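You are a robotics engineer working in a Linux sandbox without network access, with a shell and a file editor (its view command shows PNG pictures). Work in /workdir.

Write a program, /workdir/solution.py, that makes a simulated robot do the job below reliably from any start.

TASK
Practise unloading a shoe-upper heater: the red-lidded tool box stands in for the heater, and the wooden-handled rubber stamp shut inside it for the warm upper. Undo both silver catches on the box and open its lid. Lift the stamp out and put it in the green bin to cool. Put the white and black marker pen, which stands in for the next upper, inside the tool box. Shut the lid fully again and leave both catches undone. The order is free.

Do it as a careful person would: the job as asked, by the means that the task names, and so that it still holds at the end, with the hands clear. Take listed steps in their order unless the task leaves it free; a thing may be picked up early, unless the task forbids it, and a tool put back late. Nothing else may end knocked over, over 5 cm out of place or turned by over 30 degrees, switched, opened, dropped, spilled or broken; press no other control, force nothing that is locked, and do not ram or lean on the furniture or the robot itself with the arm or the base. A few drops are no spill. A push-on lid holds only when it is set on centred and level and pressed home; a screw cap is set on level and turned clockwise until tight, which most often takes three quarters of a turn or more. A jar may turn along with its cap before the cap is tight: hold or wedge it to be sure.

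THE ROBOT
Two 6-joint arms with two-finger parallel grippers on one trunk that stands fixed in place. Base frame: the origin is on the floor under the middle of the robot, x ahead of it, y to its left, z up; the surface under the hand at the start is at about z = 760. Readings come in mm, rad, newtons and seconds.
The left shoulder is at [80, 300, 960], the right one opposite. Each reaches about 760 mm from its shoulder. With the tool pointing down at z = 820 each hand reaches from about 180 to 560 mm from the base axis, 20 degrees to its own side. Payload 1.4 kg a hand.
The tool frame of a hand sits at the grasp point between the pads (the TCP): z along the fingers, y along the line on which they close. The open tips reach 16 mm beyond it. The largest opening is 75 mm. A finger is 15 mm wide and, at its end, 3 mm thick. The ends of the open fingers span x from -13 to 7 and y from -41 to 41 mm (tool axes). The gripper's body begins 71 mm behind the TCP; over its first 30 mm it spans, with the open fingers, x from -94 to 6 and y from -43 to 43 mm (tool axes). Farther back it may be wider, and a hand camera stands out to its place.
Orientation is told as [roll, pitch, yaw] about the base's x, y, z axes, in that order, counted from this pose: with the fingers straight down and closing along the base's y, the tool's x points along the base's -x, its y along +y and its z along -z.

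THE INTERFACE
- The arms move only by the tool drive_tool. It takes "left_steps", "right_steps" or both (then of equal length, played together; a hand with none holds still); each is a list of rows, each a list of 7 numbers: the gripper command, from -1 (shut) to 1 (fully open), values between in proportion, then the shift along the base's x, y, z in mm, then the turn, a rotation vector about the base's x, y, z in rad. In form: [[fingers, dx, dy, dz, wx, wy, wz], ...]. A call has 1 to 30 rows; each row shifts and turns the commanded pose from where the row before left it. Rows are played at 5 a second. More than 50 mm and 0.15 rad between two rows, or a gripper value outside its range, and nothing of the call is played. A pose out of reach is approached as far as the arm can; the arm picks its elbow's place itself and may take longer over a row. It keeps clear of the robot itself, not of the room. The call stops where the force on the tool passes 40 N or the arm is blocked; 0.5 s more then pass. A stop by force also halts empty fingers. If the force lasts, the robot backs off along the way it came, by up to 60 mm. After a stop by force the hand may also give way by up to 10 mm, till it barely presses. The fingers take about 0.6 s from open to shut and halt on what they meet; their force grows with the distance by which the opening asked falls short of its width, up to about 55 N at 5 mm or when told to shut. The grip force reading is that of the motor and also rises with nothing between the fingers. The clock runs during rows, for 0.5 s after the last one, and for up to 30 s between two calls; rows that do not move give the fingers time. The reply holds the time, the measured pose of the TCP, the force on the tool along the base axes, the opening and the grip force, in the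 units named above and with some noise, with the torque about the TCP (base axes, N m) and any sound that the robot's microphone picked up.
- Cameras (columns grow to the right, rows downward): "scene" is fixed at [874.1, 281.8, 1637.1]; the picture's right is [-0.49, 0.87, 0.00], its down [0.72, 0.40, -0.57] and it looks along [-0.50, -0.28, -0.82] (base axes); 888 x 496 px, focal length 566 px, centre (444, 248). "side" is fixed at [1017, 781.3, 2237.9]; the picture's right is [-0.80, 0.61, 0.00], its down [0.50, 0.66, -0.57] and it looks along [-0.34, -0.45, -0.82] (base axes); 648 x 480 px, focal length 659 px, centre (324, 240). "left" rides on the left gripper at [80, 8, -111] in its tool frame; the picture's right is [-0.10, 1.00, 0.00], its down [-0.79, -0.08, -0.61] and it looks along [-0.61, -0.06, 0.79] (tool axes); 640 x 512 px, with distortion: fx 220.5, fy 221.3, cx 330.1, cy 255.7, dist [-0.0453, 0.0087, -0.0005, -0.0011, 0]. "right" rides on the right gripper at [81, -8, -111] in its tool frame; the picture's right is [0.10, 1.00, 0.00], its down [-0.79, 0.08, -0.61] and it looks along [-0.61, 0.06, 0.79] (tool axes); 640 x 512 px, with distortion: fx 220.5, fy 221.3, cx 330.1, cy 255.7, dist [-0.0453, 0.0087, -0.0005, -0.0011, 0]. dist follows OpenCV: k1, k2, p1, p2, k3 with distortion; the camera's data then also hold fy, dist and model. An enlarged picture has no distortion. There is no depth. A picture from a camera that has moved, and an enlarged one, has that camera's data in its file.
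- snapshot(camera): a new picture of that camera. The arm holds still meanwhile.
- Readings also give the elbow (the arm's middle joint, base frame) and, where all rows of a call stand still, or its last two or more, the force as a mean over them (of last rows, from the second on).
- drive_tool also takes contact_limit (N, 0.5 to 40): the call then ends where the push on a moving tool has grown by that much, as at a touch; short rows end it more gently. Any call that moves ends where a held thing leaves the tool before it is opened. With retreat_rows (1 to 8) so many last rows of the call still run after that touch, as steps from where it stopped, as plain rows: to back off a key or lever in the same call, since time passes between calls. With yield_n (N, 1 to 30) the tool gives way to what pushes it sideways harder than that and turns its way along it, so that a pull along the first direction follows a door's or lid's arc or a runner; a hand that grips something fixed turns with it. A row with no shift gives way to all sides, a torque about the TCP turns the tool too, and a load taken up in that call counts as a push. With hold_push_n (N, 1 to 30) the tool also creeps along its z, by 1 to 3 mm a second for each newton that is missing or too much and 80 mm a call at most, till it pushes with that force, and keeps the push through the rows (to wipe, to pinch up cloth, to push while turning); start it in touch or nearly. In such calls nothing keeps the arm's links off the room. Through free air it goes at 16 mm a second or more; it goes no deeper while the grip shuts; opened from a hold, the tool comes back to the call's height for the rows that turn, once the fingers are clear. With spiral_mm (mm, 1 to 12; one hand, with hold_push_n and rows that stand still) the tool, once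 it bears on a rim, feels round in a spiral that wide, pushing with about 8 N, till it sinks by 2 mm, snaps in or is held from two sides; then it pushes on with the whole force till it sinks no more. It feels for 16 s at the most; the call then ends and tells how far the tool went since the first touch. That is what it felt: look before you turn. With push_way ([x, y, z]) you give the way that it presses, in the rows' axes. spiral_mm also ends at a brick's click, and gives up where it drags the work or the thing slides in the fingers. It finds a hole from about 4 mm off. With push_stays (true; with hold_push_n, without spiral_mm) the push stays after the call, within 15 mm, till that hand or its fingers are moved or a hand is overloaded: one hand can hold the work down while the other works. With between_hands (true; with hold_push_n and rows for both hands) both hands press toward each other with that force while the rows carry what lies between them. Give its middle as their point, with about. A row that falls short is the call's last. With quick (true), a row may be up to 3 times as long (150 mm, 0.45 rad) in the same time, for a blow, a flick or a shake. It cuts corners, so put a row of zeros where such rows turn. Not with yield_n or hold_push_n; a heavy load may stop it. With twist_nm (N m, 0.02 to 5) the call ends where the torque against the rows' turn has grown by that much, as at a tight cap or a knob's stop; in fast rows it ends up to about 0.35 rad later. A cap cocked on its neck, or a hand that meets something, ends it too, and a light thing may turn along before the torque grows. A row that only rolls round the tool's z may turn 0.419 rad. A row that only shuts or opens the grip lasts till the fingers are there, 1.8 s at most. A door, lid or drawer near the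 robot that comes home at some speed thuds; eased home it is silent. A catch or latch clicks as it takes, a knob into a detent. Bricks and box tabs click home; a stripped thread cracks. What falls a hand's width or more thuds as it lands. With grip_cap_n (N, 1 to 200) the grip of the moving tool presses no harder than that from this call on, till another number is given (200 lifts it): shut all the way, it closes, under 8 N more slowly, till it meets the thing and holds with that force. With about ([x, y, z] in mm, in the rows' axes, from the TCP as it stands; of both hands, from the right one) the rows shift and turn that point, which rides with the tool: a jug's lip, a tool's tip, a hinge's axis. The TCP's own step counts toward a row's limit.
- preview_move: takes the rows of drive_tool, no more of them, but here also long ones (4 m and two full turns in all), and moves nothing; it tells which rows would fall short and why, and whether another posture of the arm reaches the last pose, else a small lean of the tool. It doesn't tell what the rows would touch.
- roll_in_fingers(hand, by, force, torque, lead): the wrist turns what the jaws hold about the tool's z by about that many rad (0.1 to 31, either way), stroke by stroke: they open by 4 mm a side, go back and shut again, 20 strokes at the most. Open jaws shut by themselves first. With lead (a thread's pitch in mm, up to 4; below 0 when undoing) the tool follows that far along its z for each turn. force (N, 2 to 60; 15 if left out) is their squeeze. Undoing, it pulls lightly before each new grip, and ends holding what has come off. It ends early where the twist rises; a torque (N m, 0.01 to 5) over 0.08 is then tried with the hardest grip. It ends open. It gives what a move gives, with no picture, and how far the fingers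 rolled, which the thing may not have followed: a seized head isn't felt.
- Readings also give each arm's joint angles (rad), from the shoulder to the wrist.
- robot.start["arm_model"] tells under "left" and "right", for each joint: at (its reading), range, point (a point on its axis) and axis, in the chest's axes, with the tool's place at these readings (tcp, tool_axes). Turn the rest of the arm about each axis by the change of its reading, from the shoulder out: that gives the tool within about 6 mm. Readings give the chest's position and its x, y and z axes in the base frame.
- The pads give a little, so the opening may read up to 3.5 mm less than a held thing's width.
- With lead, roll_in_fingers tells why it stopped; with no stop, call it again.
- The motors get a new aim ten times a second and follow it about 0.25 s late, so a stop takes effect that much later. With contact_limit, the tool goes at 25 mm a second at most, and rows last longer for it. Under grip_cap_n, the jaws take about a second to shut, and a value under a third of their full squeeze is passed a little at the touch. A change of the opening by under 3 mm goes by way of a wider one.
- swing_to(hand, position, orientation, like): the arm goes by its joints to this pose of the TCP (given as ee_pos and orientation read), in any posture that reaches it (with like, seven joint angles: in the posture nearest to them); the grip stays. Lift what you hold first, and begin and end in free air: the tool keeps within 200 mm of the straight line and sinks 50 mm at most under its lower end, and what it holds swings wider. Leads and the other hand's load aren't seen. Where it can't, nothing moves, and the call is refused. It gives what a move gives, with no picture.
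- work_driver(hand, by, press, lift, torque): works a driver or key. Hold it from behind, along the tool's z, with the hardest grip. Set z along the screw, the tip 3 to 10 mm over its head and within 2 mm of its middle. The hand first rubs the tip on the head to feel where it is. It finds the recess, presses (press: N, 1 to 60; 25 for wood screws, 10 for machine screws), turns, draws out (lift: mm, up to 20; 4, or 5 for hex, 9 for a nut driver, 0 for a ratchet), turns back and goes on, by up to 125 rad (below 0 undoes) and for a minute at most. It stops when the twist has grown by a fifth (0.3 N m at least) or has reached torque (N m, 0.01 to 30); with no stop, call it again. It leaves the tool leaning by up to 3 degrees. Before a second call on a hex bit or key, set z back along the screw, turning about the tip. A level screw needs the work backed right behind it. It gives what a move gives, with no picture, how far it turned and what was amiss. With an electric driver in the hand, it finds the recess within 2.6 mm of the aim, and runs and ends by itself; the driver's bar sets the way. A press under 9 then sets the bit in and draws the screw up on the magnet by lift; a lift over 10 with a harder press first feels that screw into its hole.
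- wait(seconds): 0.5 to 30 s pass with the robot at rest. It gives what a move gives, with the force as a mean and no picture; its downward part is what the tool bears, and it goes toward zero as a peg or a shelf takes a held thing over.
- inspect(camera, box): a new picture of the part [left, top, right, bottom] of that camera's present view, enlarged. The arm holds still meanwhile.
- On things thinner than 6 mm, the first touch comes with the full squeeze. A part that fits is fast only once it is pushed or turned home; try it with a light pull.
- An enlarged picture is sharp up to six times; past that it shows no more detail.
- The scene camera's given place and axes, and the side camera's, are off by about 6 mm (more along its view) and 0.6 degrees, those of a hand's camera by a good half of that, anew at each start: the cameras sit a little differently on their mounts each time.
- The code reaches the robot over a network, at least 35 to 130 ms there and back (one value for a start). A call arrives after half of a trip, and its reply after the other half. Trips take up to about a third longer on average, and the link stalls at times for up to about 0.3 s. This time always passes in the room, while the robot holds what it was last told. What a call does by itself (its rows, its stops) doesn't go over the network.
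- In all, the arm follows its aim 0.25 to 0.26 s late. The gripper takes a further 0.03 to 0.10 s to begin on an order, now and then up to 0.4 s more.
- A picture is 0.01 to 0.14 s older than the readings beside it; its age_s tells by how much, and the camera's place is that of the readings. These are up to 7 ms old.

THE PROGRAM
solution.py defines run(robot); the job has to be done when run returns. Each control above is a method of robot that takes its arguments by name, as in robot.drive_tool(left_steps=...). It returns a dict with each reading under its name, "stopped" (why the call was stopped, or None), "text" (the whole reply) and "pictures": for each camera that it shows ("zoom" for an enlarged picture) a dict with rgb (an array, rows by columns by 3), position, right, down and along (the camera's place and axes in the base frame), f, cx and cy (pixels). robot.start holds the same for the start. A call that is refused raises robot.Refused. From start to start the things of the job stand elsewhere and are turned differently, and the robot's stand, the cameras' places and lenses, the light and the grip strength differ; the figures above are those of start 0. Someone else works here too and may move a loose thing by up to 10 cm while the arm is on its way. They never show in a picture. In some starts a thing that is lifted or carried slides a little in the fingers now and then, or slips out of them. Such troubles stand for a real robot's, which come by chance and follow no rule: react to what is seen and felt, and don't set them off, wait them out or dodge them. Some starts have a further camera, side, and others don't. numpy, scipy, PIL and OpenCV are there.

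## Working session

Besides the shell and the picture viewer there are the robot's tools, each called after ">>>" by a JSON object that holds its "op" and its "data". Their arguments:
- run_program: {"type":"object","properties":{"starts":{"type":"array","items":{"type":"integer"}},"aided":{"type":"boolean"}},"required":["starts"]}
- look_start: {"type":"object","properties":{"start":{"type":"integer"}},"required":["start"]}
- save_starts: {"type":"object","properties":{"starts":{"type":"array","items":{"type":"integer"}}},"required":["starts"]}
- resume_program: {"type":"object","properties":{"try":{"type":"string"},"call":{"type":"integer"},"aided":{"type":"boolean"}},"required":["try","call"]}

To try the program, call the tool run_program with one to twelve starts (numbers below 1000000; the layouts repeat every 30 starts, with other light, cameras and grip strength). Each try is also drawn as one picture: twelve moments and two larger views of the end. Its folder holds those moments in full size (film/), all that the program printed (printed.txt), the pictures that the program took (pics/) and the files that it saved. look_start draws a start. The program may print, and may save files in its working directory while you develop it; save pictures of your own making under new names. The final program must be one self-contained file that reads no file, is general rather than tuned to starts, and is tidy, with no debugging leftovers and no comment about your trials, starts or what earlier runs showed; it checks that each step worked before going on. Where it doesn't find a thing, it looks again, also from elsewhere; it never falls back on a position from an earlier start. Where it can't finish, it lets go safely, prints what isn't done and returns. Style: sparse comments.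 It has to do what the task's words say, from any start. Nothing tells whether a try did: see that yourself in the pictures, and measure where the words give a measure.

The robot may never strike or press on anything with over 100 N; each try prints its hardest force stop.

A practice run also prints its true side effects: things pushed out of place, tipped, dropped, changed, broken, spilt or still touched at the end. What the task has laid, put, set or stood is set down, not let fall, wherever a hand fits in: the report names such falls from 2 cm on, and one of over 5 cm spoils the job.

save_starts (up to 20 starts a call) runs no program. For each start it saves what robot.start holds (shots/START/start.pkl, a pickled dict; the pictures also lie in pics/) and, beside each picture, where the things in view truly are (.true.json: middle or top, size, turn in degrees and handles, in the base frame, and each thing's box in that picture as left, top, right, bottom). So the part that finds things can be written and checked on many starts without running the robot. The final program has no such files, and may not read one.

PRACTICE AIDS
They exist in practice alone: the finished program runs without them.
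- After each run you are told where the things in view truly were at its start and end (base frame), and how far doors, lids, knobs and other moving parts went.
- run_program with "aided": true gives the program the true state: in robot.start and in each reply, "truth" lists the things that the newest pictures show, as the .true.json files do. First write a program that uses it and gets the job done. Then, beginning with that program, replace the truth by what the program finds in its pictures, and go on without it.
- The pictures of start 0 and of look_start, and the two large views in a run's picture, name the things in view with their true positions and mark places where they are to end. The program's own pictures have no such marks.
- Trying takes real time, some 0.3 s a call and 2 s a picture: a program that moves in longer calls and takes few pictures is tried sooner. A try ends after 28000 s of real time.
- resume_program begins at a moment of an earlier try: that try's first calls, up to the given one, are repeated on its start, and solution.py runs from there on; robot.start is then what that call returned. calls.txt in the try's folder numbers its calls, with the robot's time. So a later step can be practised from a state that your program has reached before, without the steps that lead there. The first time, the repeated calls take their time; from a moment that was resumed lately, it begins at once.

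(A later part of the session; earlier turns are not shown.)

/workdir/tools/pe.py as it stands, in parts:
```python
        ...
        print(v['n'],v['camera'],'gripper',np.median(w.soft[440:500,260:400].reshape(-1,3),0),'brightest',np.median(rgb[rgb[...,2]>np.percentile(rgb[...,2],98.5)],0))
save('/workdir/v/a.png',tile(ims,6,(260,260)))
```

```bash
cd /workdir; cat src/rig.py src/plan.py src/coll.py src/dbg.py; cat mk.sh fin.py
```

```text
FULL_OPENING = 75.0
FRICTION_LAG = np.radians([0.15, 0.45, 0.45, 0.35, 0.38, 0.3])
JOINT_STIFFNESS = np.array([80e3, 80e3, 80e3, 10e3, 10e3, 10e3])


class Trouble(Exception):
    """A step that didn't work."""


class Slip(Trouble):
    """A move that ended because something left the fingers."""


Held = namedtuple("Held", "shape in_tool")


def bulk_of(held):
    return held and np.c_[apply(held.in_tool, held.shape.balls[:, :3]), held.shape.balls[:, 3]]


def other(hand):
    return "left" if hand == "right" else "right"


def jacobian(hand, q):
    return slopes(lambda x: tool_pose(hand, x)[:3, 3], q)[1]


def gap_between(A, B):
    return np.linalg.norm(A[:3, 3] - B[:3, 3]), np.linalg.norm(turn_of(A[:3, :3] @ B[:3, :3].T))


def poses_between(A, B, step):
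    shift, angle = gap_between(A, B)
    spin = turn_of(B[:3, :3] @ A[:3, :3].T)
    t = np.linspace(0, 1, int(max(shift / step, angle / 0.1)) + 2)[1:, None]
    return pose(turn(t * spin) @ A[:3, :3], (1 - t) * A[:3, 3] + t * B[:3, 3])


def joints_between(hand, a, b, step):
    probe = tool_pose(hand, np.linspace(a, b, 9))
    shift, angle = 8 * np.max([gap_between(A, B) for A, B in zip(probe, probe[1:])], 0)
    return np.linspace(a, b, int(max(shift / step, angle / 0.135, np.abs(b - a)[:3].max() / 0.1)) + 2)[1:]


def eased(aims):
    """A way with its first and last leg cut finer, so that the soft arm doesn't swing about."""
    if len(aims) < 4 or np.array_equal(aims[0], aims[-1]):
        return aims
    return np.vstack([aims[0], 0.65 * aims[0] + 0.35 * aims[1], aims[1:-1],
                      aims[-1] + np.outer([0.45, 0.13, 0], aims[-2] - aims[-1])])


class Rig:
    """The robot seen through its calibration: it moves to true poses and takes placed pictures."""

    def __init__(self, robot):
        self.robot, self.now = robot, robot.start
        self.belief = Belief()
        self.fixed_cameras = [name for name in ("scene", "side") if name in robot.start["pictures"]]
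        self.asked = {hand: FULL_OPENING for hand in SIDE}
        self.held = {hand: None for hand in SIDE}
        self.aim = {hand: self.reading(hand) for hand in SIDE}

    def reading(self, hand):
        return np.delete(self.now[hand + "_joint angles"], 2)

    def opening(self, hand):
        return self.now[hand + "_opening"]

    def tool(self, hand):
        return self.belief.tool(hand, self.reading(hand))

    def joints(self, hand):
        return joints_for(hand, self.tool(hand))[0]

    def lag(self, hand):
        """How far the tool is held off its command."""
        return (tool_pose(hand, self.reading(hand)) - tool_pose(hand, self.aim[hand]))[:3, 3]

    def play(self, hand, aims, opening=None, **options):
        """Commands joint readings one after another, the fingers going evenly to a new opening."""
        aims = [self.aim[hand], *aims]
        aims = eased(np.vstack([aims[0]] + [joints_between(hand, a, b, 42) for a, b in zip(aims, aims[1:])]))[1:]
        opening = self.asked[hand] if opening is None else opening
        fingers = np.linspace(self.asked[hand], opening, len(aims) + 1)[1:] * 2 / FULL_OPENING - 1
        self.asked[hand] = opening
        for first in range(0, len(aims), 30):
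            part = aims[first:first + 30]
            T = tool_pose(hand, np.vstack([self.aim[hand], part]))
            rows = np.c_[np.clip(fingers[first:first + 30], -1, 1), np.diff(T[:, :3, 3], axis=0),
                         turn_of(T[1:, :3, :3] @ np.swapaxes(T[:-1, :3, :3], 1, 2))]
            self.now = self.robot.drive_tool(**{hand + "_steps": rows.tolist()}, **options)
            self.aim[hand], stop = part[-1], self.now["stopped"]
            if stop:
                self.aim[other(hand)] = self.reading(other(hand))
                self.aim_anew(hand)
                raise (Slip if "left the tool" in stop else Trouble)(stop)

    def aim_anew(self, hand):
        """Sets an arm's command, which isn't told at the start or after a stop, to where it stands."""
        self.aim[hand] = self.reading(hand)
        readings = (np.asarray(self.now[hand + name]).tolist() for name in ("_ee_pos", "_orientation", "_joint angles"))
        with suppress(self.robot.Refused):
            self.now = self.robot.swing_to(hand=hand, **dict(zip(("position", "orientation", "like"), readings)))

    def check_aim(self, hand):
        """In free air, a tool far off its command shows that the robot has changed that by itself."""
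        if np.linalg.norm(self.lag(hand)) > 20:
            self.aim_anew(hand)

    def track(self, hand, poses, push=None, opening=None):
        """Follows true poses, leading by the joints' friction and by the force to push with."""
        targets = np.array([self.belief.reading_for(hand, T) for T in poses])
        lead, aims = np.clip(self.aim[hand] - self.reading(hand), -FRICTION_LAG, FRICTION_LAG), []
        pushes = np.broadcast_to(np.zeros(3) if push is None else push, (len(targets), 3))
        for before, q, force in zip([self.reading(hand), *targets], targets, pushes):
            lead = np.clip(lead + 2 * (q - before), -FRICTION_LAG, FRICTION_LAG)
            aims.append(q + lead + (force @ jacobian(hand, q) / JOINT_STIFFNESS if force.any() else 0))
        self.play(hand, aims, opening)

    def glide(self, hand, T, step=12, push=None, opening=None):
        self.track(hand, poses_between(self.tool(hand), T, step), push, opening)

    def settle(self, hand, T, within=1.5):
        """Works the tool onto a pose in free air."""
        target = self.belief.reading_for(hand, T)
        for _ in range(5):
            if gap_between(self.tool(hand), T)[0] < within:
                break
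            self.check_aim(hand)
            miss = target - self.reading(hand)
            lead = self.aim[hand] + miss - target
            slack = (np.abs(miss) > 0.002) & (lead * np.sign(miss) < 0.6 * FRICTION_LAG)
            lead = np.where(slack, 0.6 * FRICTION_LAG * np.sign(miss), lead)
            self.play(hand, [target + np.clip(lead, -4 * FRICTION_LAG, 4 * FRICTION_LAG)])
        note(f"   settle {_} {gap_between(self.tool(hand), T)[0]:.1f}", level=2)

    def set_fingers(self, hand, opening, force=200):
        self.asked[hand] = opening
        for _ in range(3):
            with suppress(Slip):
                return self.play(hand, [self.aim[hand]] * 3, grip_cap_n=force)

    def release(self, hand, opening):
        """Takes the strain off the arm and opens the fingers gently, again if a scraping tip stops them."""
        self.play(hand, [self.reading(hand)])
        self.held[hand], self.asked[hand] = None, self.opening(hand)
        with suppress(Trouble):
            return self.play(hand, [self.aim[hand]] * 4, opening)
        self.set_fingers(hand, opening)

    def look(self, camera, picture=None, calibrate=True):
        """A picture placed by the calibration, which the box and the gripper in it improve."""
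        view = View(picture or self.picture(camera))
        if camera in SIDE and self.opening(camera) > FULL_OPENING - 1:
            self.belief.see_gripper(camera, view)
        camera_at = self.belief.camera_model(camera, view, self.reading(camera) if camera in SIDE else None)
        view.T = camera_at(self.belief.x)
        for hand in SIDE:
            hide_arm(view, *arm_balls(hand, self.joints(hand), self.opening(hand), bulk_of(self.held[hand])))
        view.take_out_cast()
        view.fitted = calibrate and self.belief.see_box(camera, camera_at, view)
        view.T = camera_at(self.belief.x)
        note(view=view, camera=camera, rig=self)
        return view

    def picture(self, camera):
        if camera in SIDE:
            self.now = self.robot.wait(seconds=0.8)
        return self.robot.snapshot(camera=camera)["pictures"][camera]
TRUNK = [block(pose(), [-70, -450, 700], [185, 450, 872]), block(pose(), [-90, -40, 700], [0, 40, 1900])]
BENCH = block(pose(), [-2000, -2000, 0], [2000, 2000, TABLE_Z])
LOW_CLUTTER = 16.0
REST = np.array([-0.15, -0.15, 1.55, 1.25, np.pi / 2, 0.0])
DETOURS = np.random.default_rng(1).uniform([-0.4, -0.5, 0.7, -0.9, 1.0, -1.6], [1.0, 0.9, 2.3, 1.4, 2.1, 1.6], (500, 6))
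JOINT_COST = np.array([1.0, 1.0, 0.8, 0.6, 0.5, 0.25])


def tub(T, half, wall, floor, height):
    (x, y), w = half, wall
    return [block(T, [-x, -y, 0], [x, y, floor]),
            block(T, [-x, -y, 0], [x, w - y, height]), block(T, [-x, y - w, 0], [x, y, height]),
            block(T, [-x, -y, 0], [w - x, y, height]), block(T, [x - w, -y, 0], [x, y, height])]


def box_blocks(box, angle):
    lid = box @ lid_pose(angle)
    return tub(box, BOX_HALF, 10, 4, RIM_Z) + [
        block(lid, [*-BOX_HALF, RIM_Z], [*BOX_HALF, LID_TOP]),
        block(lid, [-86, -13, LID_TOP], [86, 13, 212]),
        block(lid, [-36, -115, 126], [36, -104, 134]),
        block(box, HINGE - [200, 5, 5], HINGE + [200, 5, 5]),
        *[block(box, [x - 17, -152, 84], [x + 17, -104, 144]) for x in CATCH_X]]


class Space:
    """The room that one arm has among solid blocks and the other arm."""

    def __init__(self, rig, hand, blocks, mate_joints):
        self.rig, self.hand, self.blocks = rig, hand, blocks + TRUNK + [BENCH]
        self.opening, self.load = rig.opening(hand), bulk_of(rig.held[hand])
        centres, radii = arm_balls(other(hand), mate_joints, FULL_OPENING)
        fingers = apply(tool_pose(other(hand), mate_joints), [-10, 0, -25])
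        self.mate = np.vstack([np.c_[centres, radii + 25][radii > 20], [*fingers, 105]])

    def gaps(self, q):
        """The room left by the fingers with their load, and by the rest of the arm."""
        centres, radii = arm_balls(self.hand, q, self.opening, self.load)
        gap = distance_to(self.blocks, centres)
        for *centre, radius in self.mate:
            gap = np.minimum(gap, np.linalg.norm(centres - centre, axis=-1) - radius)
        near = FINGERS + (0 if self.load is None else len(self.load))
        gap[..., near:] = np.minimum(gap[..., near:], centres[..., near:, 2] - TABLE_Z - LOW_CLUTTER)
        return (gap - radii)[..., :near].min(-1), (gap - radii)[..., near:].min(-1)

    def gap(self, q):
        return np.minimum(*self.gaps(q))

    def passes(self, a, b, margin):
        q = np.linspace(a, b, int(np.abs((b - a) * JOINT_COST).sum() / 0.05) + 3)
        gap = self.gap(q)
        gone = np.r_[0, np.cumsum(np.linalg.norm(np.diff(tool_pose(self.hand, q)[:, :3, 3], axis=0), axis=1))]
        needed = np.minimum(gap[0] + 0.12 * gone, gap[-1] + 0.12 * (gone[-1] - gone)) - 4
        return (gap >= np.minimum(needed, margin)).all()

    def route(self, start, goal, margin=35):
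        """The shortest clear way through a fixed cloud of postures, checked lazily."""
        if self.passes(start, goal, margin):
            return [goal]
        ends = tool_pose(self.hand, np.array([start, goal]))[:, None]
        ways = np.array([up * UP - back * ends[..., :3, 2] for up in (0, 50, 120) for back in (0, 50, 120)][1:])
        near, slack = joints_for(self.hand, shifted(ends, ways).reshape(-1, 4, 4))
        nodes = np.vstack([start, goal, near[slack > 0.03], DETOURS[self.gap(DETOURS) > margin + 15]])
        cost = np.linalg.norm((nodes[:, None] - nodes) * JOINT_COST, axis=-1) + 0.15
        cleared = set()
        for _ in range(400):
            before = csgraph.dijkstra(cost, indices=1, return_predecessors=True)[1]
            way = [0]
            while way[-1] != 1 and before[way[-1]] >= 0:
                way.append(before[way[-1]])
            for leg in set(zip(way, way[1:])) - cleared:
                if self.passes(nodes[leg[0]], nodes[leg[1]], margin):
                    cleared.add(leg)
                else:
                    cost[leg] = cost[leg[::-1]] = 0
            if way[-1] == 1 and cleared.issuperset(zip(way, way[1:])):
                return list(nodes[way[1:]])
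        raise Trouble(f"the {self.hand} arm has no clear way")

    def go(self, goal):
        self.rig.check_aim(self.hand)
        way = [self.rig.joints(self.hand)]
        way += self.route(way[0], goal)
        q = np.vstack([joints_between(self.hand, a, b, 30) for a, b in zip(way, way[1:])])
        self.rig.track(self.hand, tool_pose(self.hand, q))

    def rate(self, moves, cost, finger_room=-np.inf, arm_room=12):
        """The cost of each series of tool poses, raised where reach or room is short; only the cheapest are finite."""
        slack = self.rig.belief.slack(self.hand, moves).min(-1)
        cost = np.where(slack > 0.06, cost + 4 * np.maximum(0.25 - slack, 0), np.inf)
        order, batch = np.argsort(cost)[:np.isfinite(cost).sum()], 1200 // moves.shape[1]
        total = np.full(len(cost), np.inf)
        for picks in (order[k:k + batch] for k in range(0, len(order), batch)):
            if cost[picks[0]] > total.min() + 1:
                break
            fingers, arm = (gap.min(-1) for gap in self.gaps(joints_for(self.hand, moves[picks])[0]))
            tight = np.maximum(arm_room + 20 - arm, 0) / 15 + np.maximum(finger_room + 8 - fingers, 0) / 8
            total[picks] = np.where((fingers > finger_room) & (arm > arm_room), cost[picks] + tight, np.inf)
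        return total
FINGER_BALLS = np.array([
    [3, 1.5, 12, 4], [2, 2, 2, 5], [-8, 2, 0, 5], [1, 3, -12, 6], [-11, 3, -12, 6], [-23, 3, -14, 6],
    [-2, 7, -28, 9], [-20, 7, -28, 9], [-38, 7, -30, 9], [-5, 12, -48, 12], [-30, 12, -50, 12],
    [-55, 12, -50, 12], [-80, 12, -61, 12], [-5, 14, -62, 12]], float)
HAND_BALLS = np.array(
    [[x, y, -76, 14] for x in (-82, -57, -32, -7) for y in (-32, 0, 32)]
    + [[-44, 0, z, 32] for z in (-105, -135, -166)] + [[-85, 0, -105, 17]]
    + [[x, 0, -119, 10] for x in (5, 25, 45, 65)] + [[88, 0, -120, 22]], float)
WRIST_BALLS = np.array([[-40, 0, 0, 35], [-62, 0, 0, 38], [-45, 0, -40, 34], [0, 0, -74, 44]], float)
FOREARM_BALLS = np.array([[0, 0, 0, 48], [-45, 0, 45, 42], [-38, 0, 90, 36], [-28, 0, 130, 34],
                          [-19, 0, 170, 34], [-9, 0, 210, 36]], float)
UPPER_BALLS = np.array([[0, 0, z, 38] for z in (110, 160, 210)], float)
FINGERS = 2 * len(FINGER_BALLS)


def tool_balls(opening, load=None):
    finger = FINGER_BALLS + [0, opening / 2, 0, 0]
    return np.vstack([finger, finger * [1, -1, 1, 1]] + ([] if load is None else [load]) + [HAND_BALLS])


def arm_balls(hand, q, opening, load=None):
    """Centres and radii of balls that cover the arm: fingers first, then what they hold."""
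    parts = list(zip(arm_frames(hand, q)[::-1], (tool_balls(opening, load), WRIST_BALLS, FOREARM_BALLS, UPPER_BALLS)))
    centres = [balls[:, :3] @ np.swapaxes(T[..., :3, :3], -1, -2) + T[..., None, :3, 3] for T, balls in parts]
    return np.concatenate(centres, -2), np.concatenate([balls[:, 3] for _, balls in parts])


def block(T, low, high):
    low, high = np.array(low, float), np.array(high, float)
    return inverse(T @ pose(p=(low + high) / 2)), (high - low) / 2


def distance_to(blocks, points):
    flat = points.reshape(-1, 3)
    nearest = np.full(len(flat), np.inf)
    for into, half in blocks:
        x, y, z = np.abs(into[:3, :3] @ flat.T + into[:3, 3:]) - half[:, None]
        outside = np.sqrt(np.maximum(x, 0) ** 2 + np.maximum(y, 0) ** 2 + np.maximum(z, 0) ** 2)
        nearest = np.minimum(nearest, outside + np.minimum(np.maximum(np.maximum(x, y), z), 0))
    return nearest.reshape(points.shape[:-1])


def hide_arm(view, centres, radii):
    """Marks in a view what an arm covers."""
    local = apply(inverse(view.T), centres)
    pixels = view.pixels_of(local)
    sizes = radii * view.focal[0] / np.maximum(local[:, 2], 1) + 4
    ahead = local[:, 2] > radii + 35
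    for (u, v), size in zip(pixels[ahead], sizes[ahead]):
        cv2.circle(view.hidden, (int(u), int(v)), int(size), 1.0, -1)
    for finger in np.split(np.arange(FINGERS), 2):
        if ahead[finger].all():
            cv2.fillConvexPoly(view.hidden, cv2.convexHull(np.int32(pixels[finger])), 1.0)
import pickle, time
np.set_printoptions(precision=1, suppress=True, linewidth=170)
DBG = dict(views=[], calls=[], truth={}, out=open('notes.txt', 'w'), n=0)
def note(*a, level=1, view=None, camera=None, rig=None, cand=None):
    if view is not None:
        DBG['views'].append(dict(n=DBG['n'], camera=camera, T=view.T.copy(), box=rig.belief.box, lid=rig.belief.lid, fitted=getattr(view,'fitted',None),
            q={h: rig.joints(h) for h in SIDE}, op={h: rig.opening(h) for h in SIDE}, load={h: bulk_of(rig.held[h]) for h in SIDE}))
        return
    print(DBG['n'], *a, file=DBG['out'], flush=True)
    if level < 1: print(*a)
class Recorder:
    def __init__(s, robot):
        s.r = robot; s.start = robot.start; s.Refused = robot.Refused; s.keep('start', {}, robot.start)
    def keep(s, name, kw, o):
        for t in o.get('truth', []): DBG['truth'][t['name']] = t
        c = {k: v for k, v in o.items() if k != 'pictures'}
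        c['pictures'] = {k: {a: b for a, b in p.items() if a != 'rgb'} for k, p in o.get('pictures', {}).items()}
        DBG['calls'].append((name, kw, c))
        if o.get('heard'): note('heard', o['heard'])
        if o.get('stopped'): note('stopped', o['stopped'])
    def __getattr__(s, name):
        def f(**kw):
            o = getattr(s.r, name)(**kw); DBG['n'] += 1; s.keep(name, kw, o); return o
        return f
def dump():
    pickle.dump({k: DBG[k] for k in ('views', 'calls')}, open('log.pkl', 'wb'))
TN = {'marker pen': 'marker pen', 'stamp': 'rubber stamp', 'green bin': 'counting bin'}
def off(scene, shape):
    T = scene.where[shape]; t = DBG['truth'].get(TN[shape.name])
    if T is None: return None
    s = f"{apply(inverse(scene.box), T[:3, 3])} up {T[2,2]:.1f}"
    if t: s += f" err {T[:3, 3] - t['centre']} yaw {(np.degrees(np.arctan2(T[1, 0], T[0, 0])) - t['yaw'] + 90) % 180 - 90:.0f}"
    return s
def truth(scene):
    T = DBG['truth']; b = scene.box
    s = f"box {b[:2, 3]} {np.degrees(np.arctan2(b[1, 0], b[0, 0])):.1f}"
    if 'tool box lid' in T and 'tool box' in T:
        a = np.radians(T['tool box']['yaw']); p = np.array(T['tool box lid']['pivot'])[:2] - 106 * np.array([-np.sin(a), np.cos(a)])
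        s += f" true {p} {T['tool box']['yaw']} " + str([T[n]['now'] for n in ['left tool box catch', 'right tool box catch', 'tool box lid'] if n in T])
    return s
def note_lid(st, tag):
    rig, h = st.rig, st.hand
    if DBG.get('lidpics'): rig.robot.snapshot(camera='scene')
    T = inverse(st.scene.box) @ rig.tool(h); tip = apply(T, [0, -np.sign(T[2, 1]) * rig.opening(h) / 2, 16]); e = tip - st.depth() * T[:3, 2] - HINGE
    note('@', tag, 'tip', tip, 'depth', st.depth(), f'a {np.degrees(np.arctan2(e[2], -e[1])):.1f}', 'lag', (rig.lag(h) @ st.scene.box[:3, :3])[1:], rig.opening(h), truth(st.scene) if DBG.get('lidpics') else '')
BYSHAPE = ('where', 'lost_at', 'set_down', 'least_match')
class Done(BaseException): pass
def skipped(task):
    if DBG.get('resume') not in (None, task): return True
    DBG['resume'] = None
def checkpoint(job, task):
    DBG['task'] = task; checkpoint0(job); DBG['steps'] -= 1
    if DBG['steps'] < 0: raise Done
def checkpoint0(job):
    rig, sc = job.rig, job.scene; r = rig.robot
    st = dict(n=DBG['n'], task=DBG['task'], job={k: v for k, v in job.__dict__.items() if k not in ('rig', 'scene')},
              scene={k: v for k, v in sc.__dict__.items() if k not in ('rig', 'belief', 'bench_views') + BYSHAPE}, byshape={k: {s.name: T for s, T in getattr(sc, k).items()} for k in BYSHAPE},
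              rig={k: v for k, v in rig.__dict__.items() if k not in ('belief', 'robot', 'held', 'now')}, now={k: v for k, v in rig.now.items() if k != 'pictures'},
              held={h: v and (v.shape.name, *v[1:]) for h, v in rig.held.items()}, belief=rig.belief.__dict__)
    pickle.dump(st, open(f"{DBG['n']}.ckpt", 'wb')); note('== checkpoint')
    if getattr(sc, 'bench_views', None) and not DBG.get('bv'): DBG['bv'] = 1; pickle.dump([v.__dict__ for v in sc.bench_views], open('bv.pkl', 'wb'))
def restore(robot, folder, n):
    import os
    st = pickle.load(open(f'/workdir/runs/{folder}/{n}.ckpt', 'rb')); S = {s.name: s for s in (PEN, STAMP, BIN)}
    r = Recorder(robot); r.start = dict(st['now'], pictures={c: None for c in st['rig']['fixed_cameras']}); job = Job(r); DBG['n'] = n
    job.__dict__.update(st['job']); job.scene.__dict__.update(st['scene']); job.rig.__dict__.update(st['rig']); job.rig.belief.__dict__.update(st['belief'])
    for a, d in st['byshape'].items(): setattr(job.scene, a, {S[k]: T for k, T in d.items()})
    DBG['resume'] = st['task']; job.rig.held = {h: v and Held(S[v[0]], *v[1:]) for h, v in st['held'].items()}
    if os.path.exists(f'/workdir/runs/{folder}/bv.pkl'):
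        for d in pickle.load(open(f'/workdir/runs/{folder}/bv.pkl', 'rb')):
            v = View.__new__(View); v.__dict__.update(d); job.scene.bench_views.append(v)
    return job
#!/bin/bash
# mk.sh [folder n] ; env LID=1 for lid pictures
cd /workdir
if [ -n "$1" ]; then J="restore(robot, '$1', $2)"; else J="Job(Recorder(robot))"; fi
( for m in kin cam boxmodel coll belief rig plan things grasps scene lid carry job dbg; do cat src/$m.py; echo; echo; done
cat <<F
def run(robot):
    DBG['lidpics'] = ${LID:-0}; DBG['steps'] = ${STEPS:-999}
    try: $J.work()
    except Done: pass
    finally: dump()
F
) > solution.py
python3 -c "import solution"
import ast, re
src = "\n\n\n".join(open(f"/workdir/src/{m}.py").read().strip("\n") for m in "kin cam boxmodel coll belief rig plan things grasps scene lid carry job".split())
lines = src.split("\n"); drop = set()
for node in ast.walk(ast.parse(src)):
    call = node.value if isinstance(node, ast.Expr) else node.test if isinstance(node, ast.If) else None
    if isinstance(call, ast.Call) and getattr(call.func, "id", "") in ("note", "note_lid", "checkpoint", "skipped"):
        drop |= set(range(node.lineno - 1, node.end_lineno))
out = open("/workdir/src/head.txt").read() + "\n".join(l for i, l in enumerate(lines) if i not in drop) + "\n\n\ndef run(robot):\n    Job(robot).work()\n"
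assert not re.search(r"\b(note|note_lid|checkpoint|skipped|truth|DBG|pickle)\b|\boff\(", out)
open("/workdir/solution.py", "w").write(out)
```

```bash
cd /workdir; ls runs/044_start1020/pics | grep png | tr '\n' ' '; cut -c1-150 runs/044_start1020/calls.txt | sed -n 150,260p
```

```text
000_left.png 000_right.png 000_scene.png 000_side.png 003_scene.png 004_side.png 005_scene.png 006_side.png 008_left.png 010_right.png 015_right.png 019_right.png 025_left.png 029_left.png 030_scene.png 031_side.png 034_scene.png 035_side.png 037_left.png 042_left.png 059_left.png 063_scene.png 064_side.png 066_left.png 071_left.png 090_left.png 094_scene.png 095_side.png 097_left.png 100_left.png 128_scene.png 129_side.png 131_left.png 134_left.png 135_scene.png 138_left.png 139_scene.png 143_left.png 144_scene.png 157_left.png 158_scene.png 161_left.png 162_scene.png 175_left.png 176_scene.png 181_right.png 182_scene.png 186_right.png 187_scene.png 198_right.png 199_scene.png 202_right.png 203_scene.png 205_right.png 206_scene.png 209_right.png 210_scene.png 213_right.png 214_scene.png 218_right.png 219_scene.png 228_right.png 229_scene.png 232_right.png 233_scene.png 248_right.png 249_scene.png 252_right.png 253_scene.png 257_right.png 258_scene.png 269_right.png 270_scene.png 274_right.png 275_scene.png 286_right.png 287_scene.png 291_right.png 292_scene.png 306_right.png 307_scene.png 311_right.png 312_scene.png 326_right.png 327_scene.png 330_right.png 331_scene.png 335_right.png 336_scene.png 351_left.png 370_scene.png 372_left.png 380_scene.png 381_side.png 383_left.png 386_scene.png 387_side.png 389_left.png 392_scene.png 393_side.png 395_left.png 399_left.png 400_scene.png 401_side.png 150 224.6 s drive_tool
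151 226.0 s wait
152 226.0 s snapshot
153 227.2 s snapshot
154 238.2 s drive_tool
155 241.4 s drive_tool
156 242.7 s wait
157 242.8 s snapshot
158 244.1 s snapshot
159 248.1 s drive_tool
160 250.5 s drive_tool
161 251.8 s wait
162 251.9 s snapshot
163 253.2 s snapshot
164 257.0 s drive_tool
165 257.7 s drive_tool
166 260.1 s drive_tool
167 260.9 s drive_tool
168 263.2 s drive_tool
169 265.2 s drive_tool
170 268.2 s drive_tool
171 269.6 s drive_tool
172 273.4 s wait
173 273.4 s snapshot
174 274.6 s snapshot
175 281.0 s drive_tool
176 282.3 s wait
177 282.4 s snapshot
178 283.7 s snapshot
179 286.9 s wait
180 287.0 s snapshot
181 288.0 s snapshot
182 293.0 s drive_tool
183 294.3 s wait
184 294.4 s snapshot
185 295.5 s snapshot
186 305.2 s drive_tool
187 306.6 s wait
188 306.6 s snapshot
189 307.5 s snapshot
190 312.0 s drive_tool
191 314.4 s drive_tool
192 315.7 s wait
193 315.8 s snapshot
194 316.9 s snapshot
195 320.2 s drive_tool
196 322.6 s drive_tool
197 323.4 s drive_tool
198 325.3 s drive_tool
199 328.3 s drive_tool
200 345.3 s drive_tool
201 346.6 s wait
202 346.7 s snapshot
203 346.9 s snapshot
204 356.2 s drive_tool
205 357.6 s wait
206 357.6 s snapshot
207 358.1 s snapshot
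208 365.9 s drive_tool
209 366.6 s drive_tool
210 367.4 s drive_tool
211 368.1 s drive_tool
212 368.9 s drive_tool
213 371.3 s drive_tool
214 372.0 s drive_tool
215 373.2 s drive_tool
216 374.0 s drive_tool
217 375.3 s drive_tool
218 378.7 s drive_tool
219 380.1 s drive_tool
220 381.4 s wait
221 381.5 s snapshot
222 382.3 s snapshot
223 388.7 s drive_tool
224 390.1 s wait
225 390.1 s snapshot
226 390.9 s snapshot
227 394.4 s drive_tool
228 396.6 s drive_tool
229 398.0 s wait
230 398.0 s snapshot
231 398.9 s snapshot
232 401.7 s drive_tool
233 402.4 s drive_tool
234 403.2 s drive_tool
235 405.4 s drive_tool
236 406.1 s drive_tool
237 408.7 s drive_tool
238 410.5 s drive_tool
239 413.1 s drive_tool
240 414.4 s drive_tool
241 418.2 s wait
242 418.3 s snapshot
243 419.1 s snapshot
244 423.1 s drive_tool
245 425.2 s drive_tool
246 426.6 s wait
247 426.7 s snapshot
248 427.5 s snapshot
249 431.0 s drive_tool
250 431.8 s drive_tool
251 433.9 s drive_tool
252 434.7 s drive_tool
253 437.1 s drive_tool
254 438.7 s drive_tool
255 441.4 s drive_tool
256 442.8 s drive_tool
257 446.4 s drive_tool
258 447.7 s wait
259 447.8 s snapshot
260 448.7 s snapshot
```

View /workdir/runs/044_start1020/film.png

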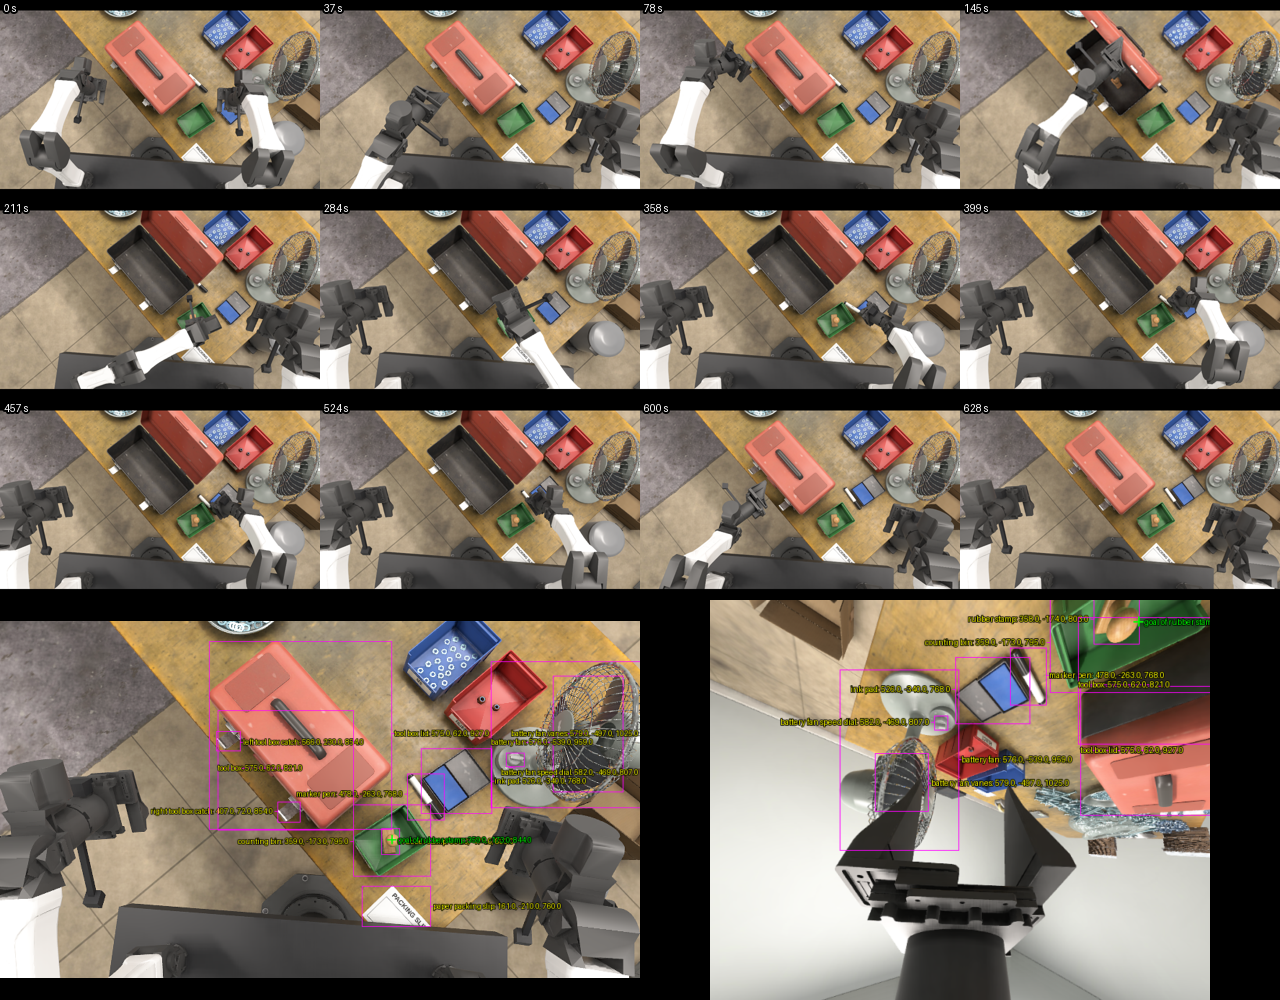

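```bash
cd /workdir; cat > tools/mon.py <<'E'
import sys, glob, cv2, numpy as np
r, s = sys.argv[1].split('.')
ns = sys.argv[2].split(','); cols = int(sys.argv[3]) if len(sys.argv) > 3 else 3; w = int(sys.argv[4]) if len(sys.argv) > 4 else 560
crop = eval(sys.argv[5]) if len(sys.argv) > 5 else None
ims = []
for n in ns:
    f = sorted(glob.glob(f'/workdir/runs/{int(r):03d}_start{s}/pics/{int(n):03d}_*.png'))[0]
    im = cv2.imread(f)
    if crop and 'scene' in f: im = im[crop[1]:crop[3], crop[0]:crop[2]]
    h = int(w * 0.8); k = min(w / im.shape[1], h / im.shape[0]); im = cv2.resize(im, None, fx=k, fy=k, interpolation=cv2.INTER_CUBIC)
    c = np.zeros((h, w, 3), np.uint8); c[:im.shape[0], :im.shape[1]] = im[:h, :w]
    cv2.putText(c, f.split('/')[-1], (5, 18), 0, 0.55, (0, 255, 255), 2); ims.append(c)
while len(ims) % cols: ims.append(0 * ims[0])
cv2.imwrite('/workdir/v/a.png', np.vstack([np.hstack(ims[k:k + cols]) for k in range(0, len(ims), cols)]))
E
python3 tools/mon.py 44.1020 176,182,187,199,203,206,210,214,219,229,233,249 4 420 "(450,150,800,430)"
```

```text
(no output)
```

View /workdir/v/a.png

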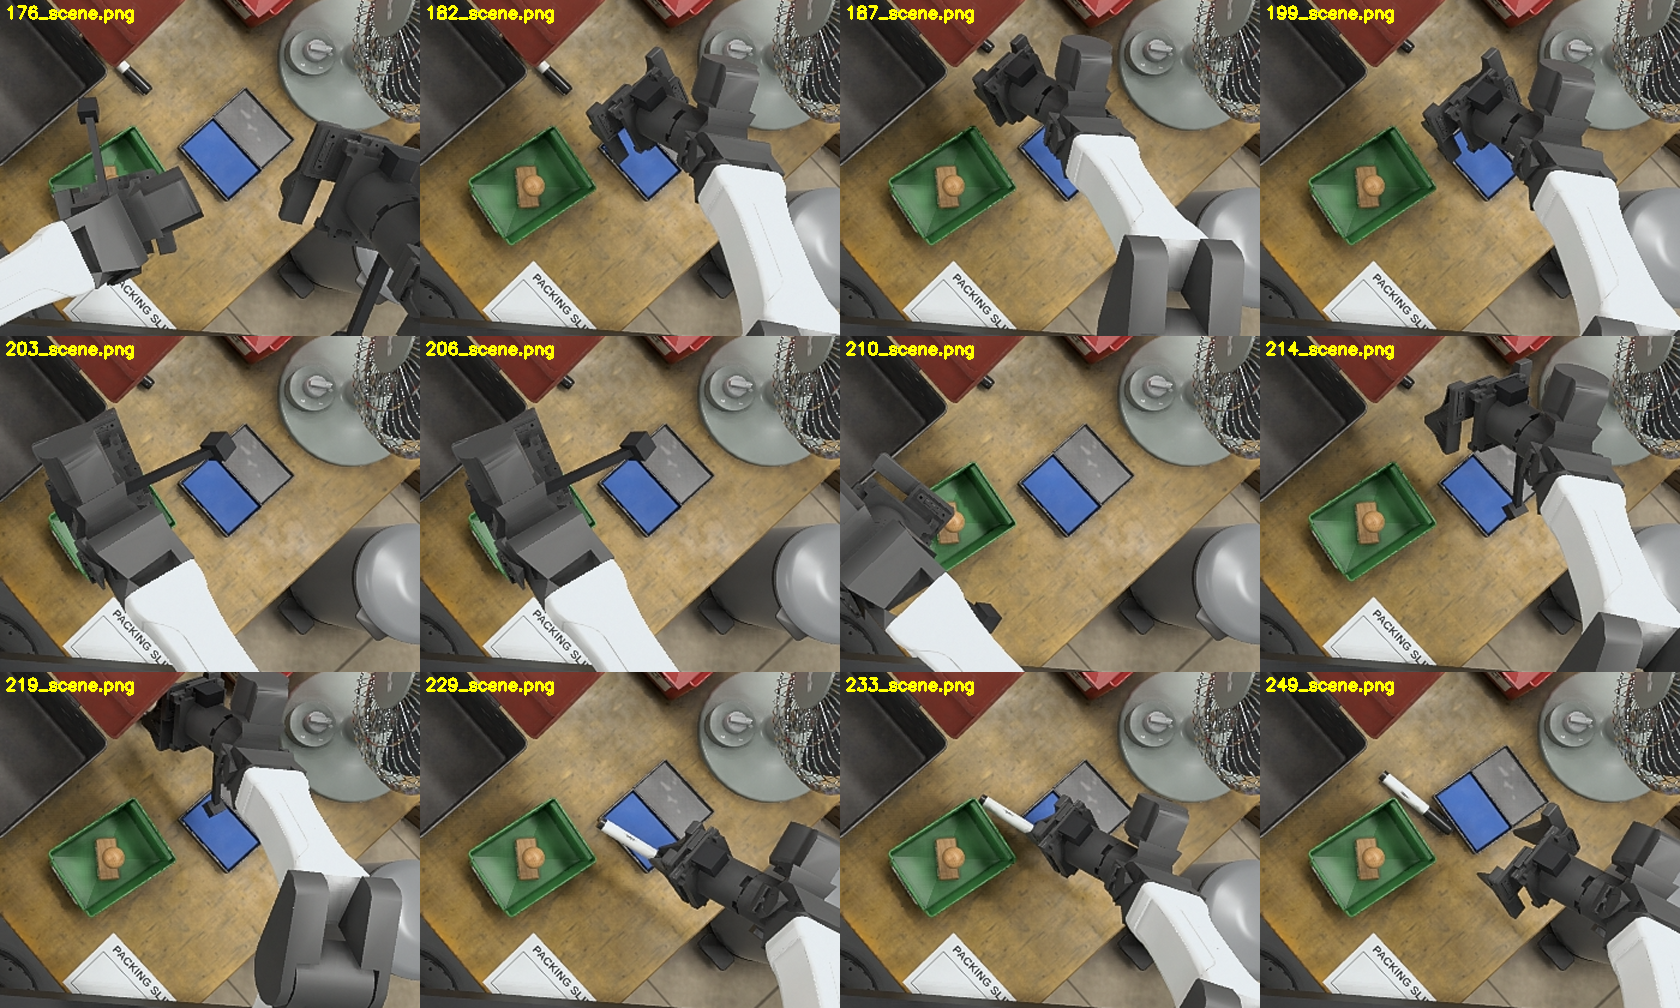

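```bash
cd /workdir; python3 tools/mon.py 44.1020 181,186,198,213,218,228,232,248,252,257,269,270 4 420 "(450,150,800,430)"; cat src/belief.py | sed -n 1,173p
```

```text
CAMERA_MOUNT = {"left": nudge([80.4, 7.7, -110.9, -0.4965, -0.5473, 1.602]),
                "right": nudge([80.7, -7.8, -110.4, -0.534, -0.4838, 1.4155])}
# The open left gripper's outline as its own camera sees it, in the tool frame; the right is its mirror image.
GRIPPER_OUTLINE = [
    [[6.6, -62.4, -60.6], [6.1, -62.9, -53.4], [7.4, -45.0, -15.4], [6.3, -43.6, -4.9], [6.8, -40.2, 12.5]],
    [[5.7, -40.9, 15.5], [5.8, -37.8, 15.8]],
    [[3.5, -37.6, 15.6], [-6.4, -37.3, 13.9], [-47.9, -37.4, -45.2]],
    [[-38.8, 37.4, -34.8], [-5.8, 36.9, 12.6], [4.6, 37.3, 14.5]],
    [[5.9, 37.9, 15.8], [5.3, 40.8, 15.6]],
    [[6.8, 40.1, 11.9], [6.4, 43.4, -5.3], [7.9, 44.4, -15.1], [6.8, 59.9, -49.4], [6.4, 60.6, -69.3]],
    [[-0.3, -19.0, -70.5], [0.0, 0.5, -70.7]],
    [[0.4, 5.4, -59.7], [0.3, 26.4, -59.7]],
    [[-36.7, -27.7, -101.9], [-36.7, -27.7, -92.2]],
    [[-36.8, 27.4, -93.1], [-36.8, 27.4, -102.4]]]


def gripper_edges(hand):
    pieces = [np.linspace(p, q, int(np.clip(np.linalg.norm(np.subtract(q, p)) / 3, 2, 8)) + 1)
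              for line in GRIPPER_OUTLINE for p, q in zip(line, line[1:])]
    a, b = np.vstack([p[1:] for p in pieces]), np.vstack([p[:-1] for p in pieces])
    if hand == "right":
        a, b = b * [1, -1, 1], a * [1, -1, 1]
    return a, b, np.full(len(a), HAND_EDGE)


class Belief:
    """Kalman filter over the box's place, its lid's angle and the errors of arms and cameras."""

    PLAY = np.array([1.8, 1.8, 1.8, 0.005, 0.005, 0.005])

    def __init__(self):
        spreads = {"box": [15, 15, 0.06], "lid": [0.002]}
        for camera in ("scene", "side"):
            spreads[camera] = [4, 4, 7, 0.007, 0.007, 0.007]
        for hand in SIDE:
            spreads[hand, "joints"] = np.radians([0.8, 0.9, 0.9, 2.2, 1.8, 3.5])
            spreads[hand, "root"] = [3, 3, 2]
            spreads[hand, "mount"] = [2.5, 2.5, 4.5, 0.004, 0.004, 0.004]
            spreads[hand, "play"] = self.PLAY
        ends = np.cumsum([len(s) for s in spreads.values()])
        self.part = {key: slice(end - len(s), end) for (key, s), end in zip(spreads.items(), ends)}
        self.x = np.zeros(ends[-1])
        self.spreads = np.concatenate(list(spreads.values()))
        self.P = np.diag(self.spreads ** 2)
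        self.seen_at = {hand: np.zeros(6) for hand in SIDE}

    def box_at(self, x):
        bx, by, yaw = x[self.part["box"]]
        return pose(turn([0, 0, yaw]), [bx, by, TABLE_Z])

    @property
    def box(self):
        return self.box_at(self.x)

    @property
    def lid(self):
        return self.x[self.part["lid"]][0]

    def reset(self, key, value, spread):
        part = self.part[key]
        self.x[part] = value
        self.P[part, :] = self.P[:, part] = 0
        self.loosen(key, spread)

    def loosen(self, key, spread):
        self.P[self.part[key], self.part[key]] += np.diag(np.square(spread))

    def likeness(self, hand, q):
        return 0.9 * np.exp(-np.sum((q - self.seen_at[hand]) ** 2, axis=-1) / 0.8)

    def tool(self, hand, q, x=None, play=None):
        """Where the tool truly is when the joints read q."""
        x = self.x if x is None else x
        play = self.likeness(hand, q) if play is None else play
        T = shifted(tool_pose(hand, q + x[self.part[hand, "joints"]]), x[self.part[hand, "root"]])
        return T @ nudge(play * x[self.part[hand, "play"]])

    def reading_for(self, hand, T):
        """The joint readings at which the tool truly is at T."""
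        offsets = self.x[self.part[hand, "joints"]]
        T = shifted(T, -self.x[self.part[hand, "root"]])
        play = self.likeness(hand, joints_for(hand, T)[0] - offsets) * self.x[self.part[hand, "play"]]
        return joints_for(hand, T @ inverse(nudge(play)))[0] - offsets

    def slack(self, hand, T):
        return joints_for(hand, shifted(T, -self.x[self.part[hand, "root"]]))[1]

    def absorb(self, G, change, information):
        S = G @ self.P @ G.T
        gain = self.P @ G.T
        self.x = self.x + gain @ np.linalg.solve(S, change)
        self.P = self.P - gain @ np.linalg.solve(information @ S + np.eye(len(S)), information) @ gain.T
        self.P = (self.P + self.P.T) / 2

    def see_gripper(self, hand, view):
        part = self.part[hand, "mount"]
        edges = gripper_edges(hand)
        fit = fit_edges(view, lambda x: edges,
                        lambda x, points, kind: apply(inverse(CAMERA_MOUNT[hand] @ nudge(self.x[part] + x)), points),
                        self.P[part, part], 20)
        if fit.share > 0.7:
            self.absorb(np.eye(len(self.x))[part], fit.x, fit.information)

    def camera_model(self, camera, view, q):
        """The camera's pose as a function of the state."""
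        if camera not in SIDE:
            given = view.T
            return lambda x: given @ nudge(x[self.part[camera]])
        part, keep = self.part[camera, "play"], self.likeness(camera, q)
        self.x[part] *= keep
        self.P[part, :] *= keep
        self.P[:, part] *= keep
        self.loosen((camera, "play"), self.PLAY * np.sqrt(1 - keep ** 2))
        self.seen_at[camera] = q
        return lambda x: self.tool(camera, q, x, 1.0) @ CAMERA_MOUNT[camera] @ nudge(x[self.part[camera, "mount"]])

    def see_box(self, camera, camera_at, view):
        """Fits the box's edges. If a hand's view fits far better once its calibration is doubted, the doubt is kept."""
        start, lid = inverse(self.box) @ camera_at(self.x), self.lid
        _, G = slopes(lambda x: np.r_[nudge_of(inverse(self.box_at(x) @ start) @ camera_at(x)), x[self.part["lid"]]],
                      self.x)

        def placed(x, points, kind):
            points = np.where(kind[:, None] == BODY_EDGE, points, apply(lid_pose(x[6]), points))
            return apply(inverse(start @ nudge(x)), points)

        def fit_with(P):
            return best_fit(view, lambda x: box_edges((start @ nudge(x))[:3, 3], lid + x[6]), placed, G @ P @ G.T)

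        P, fit = self.P, fit_with(self.P)
        if camera in SIDE and fit.share < 0.7:
            doubt = np.zeros(len(self.x))
            for key in ("joints", "root", "play"):
                doubt[self.part[camera, key]] = self.spreads[self.part[camera, key]] ** 2
            freer = fit_with(P + np.diag(doubt))
            if freer.count > 1.2 * fit.count + 5 and freer.share > 0.6:
                P, fit = P + np.diag(doubt), freer
        surprise = fit.x @ np.linalg.solve(G @ P @ G.T, fit.x)
        good = fit.count >= 25 and fit.share >= 0.5 and (surprise < 60 or fit.share > 0.7)
        note(f"   fit n={fit.count} share={fit.share:.2f} surprise={surprise:.0f} d={fit.x[:3].round(1)} {np.degrees(fit.x[3:]).round(1)} {'wide' * (P is not self.P)}")
        if good:
            self.P = P
            self.absorb(G, fit.x, fit.information)
        return good


def plan_view(view, image, low, high, z, cell):
    """An image resampled on a level grid (rows along y), and where the picture shows that grid."""
    x, y = np.meshgrid(np.arange(low[0], high[0], cell), np.arange(low[1], high[1], cell))
    pixels = view.project(np.stack([x, y, np.full(x.shape, z)], -1))
    return view.sample(pixels, image), view.shows(pixels)


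def find_box(views):
    """x, y and yaw of the largest lid-shaped red patch, with its front toward the robot."""
    low, high, cell = np.array([0.0, -800.0]), np.array([1200.0, 800.0]), 8.0
    evidence = 0
    for view in views:
        red, shown = plan_view(view, redness(view.soft), low, high, TABLE_Z + 160, cell)
        evidence = evidence + (2 * red - 1) * shown
    x, y = np.meshgrid(*[np.arange(-36, 37) * cell] * 2)
    best = (0.0, None)
    for yaw in np.radians(np.arange(0, 180, 2.5)):
        along, across = x * np.cos(yaw) + y * np.sin(yaw), y * np.cos(yaw) - x * np.sin(yaw)
        out = np.maximum(np.abs(along) - BOX_HALF[0], np.abs(across) - BOX_HALF[1])
        kernel = np.clip(-out / 10, -1, 1) * (out < 35)
        score = cv2.filter2D(np.float32(evidence), -1, np.float32(kernel / np.abs(kernel).sum()))
        row, col = np.unravel_index(score.argmax(), score.shape)
        if score[row, col] > best[0]:
            place = low + cell * np.array([col, row])
            away = place @ [-np.sin(yaw), np.cos(yaw)] > 0
            best = (score[row, col], np.r_[place, yaw if away else yaw - np.pi])
    return best[1] if best[0] > 0.35 else None
```

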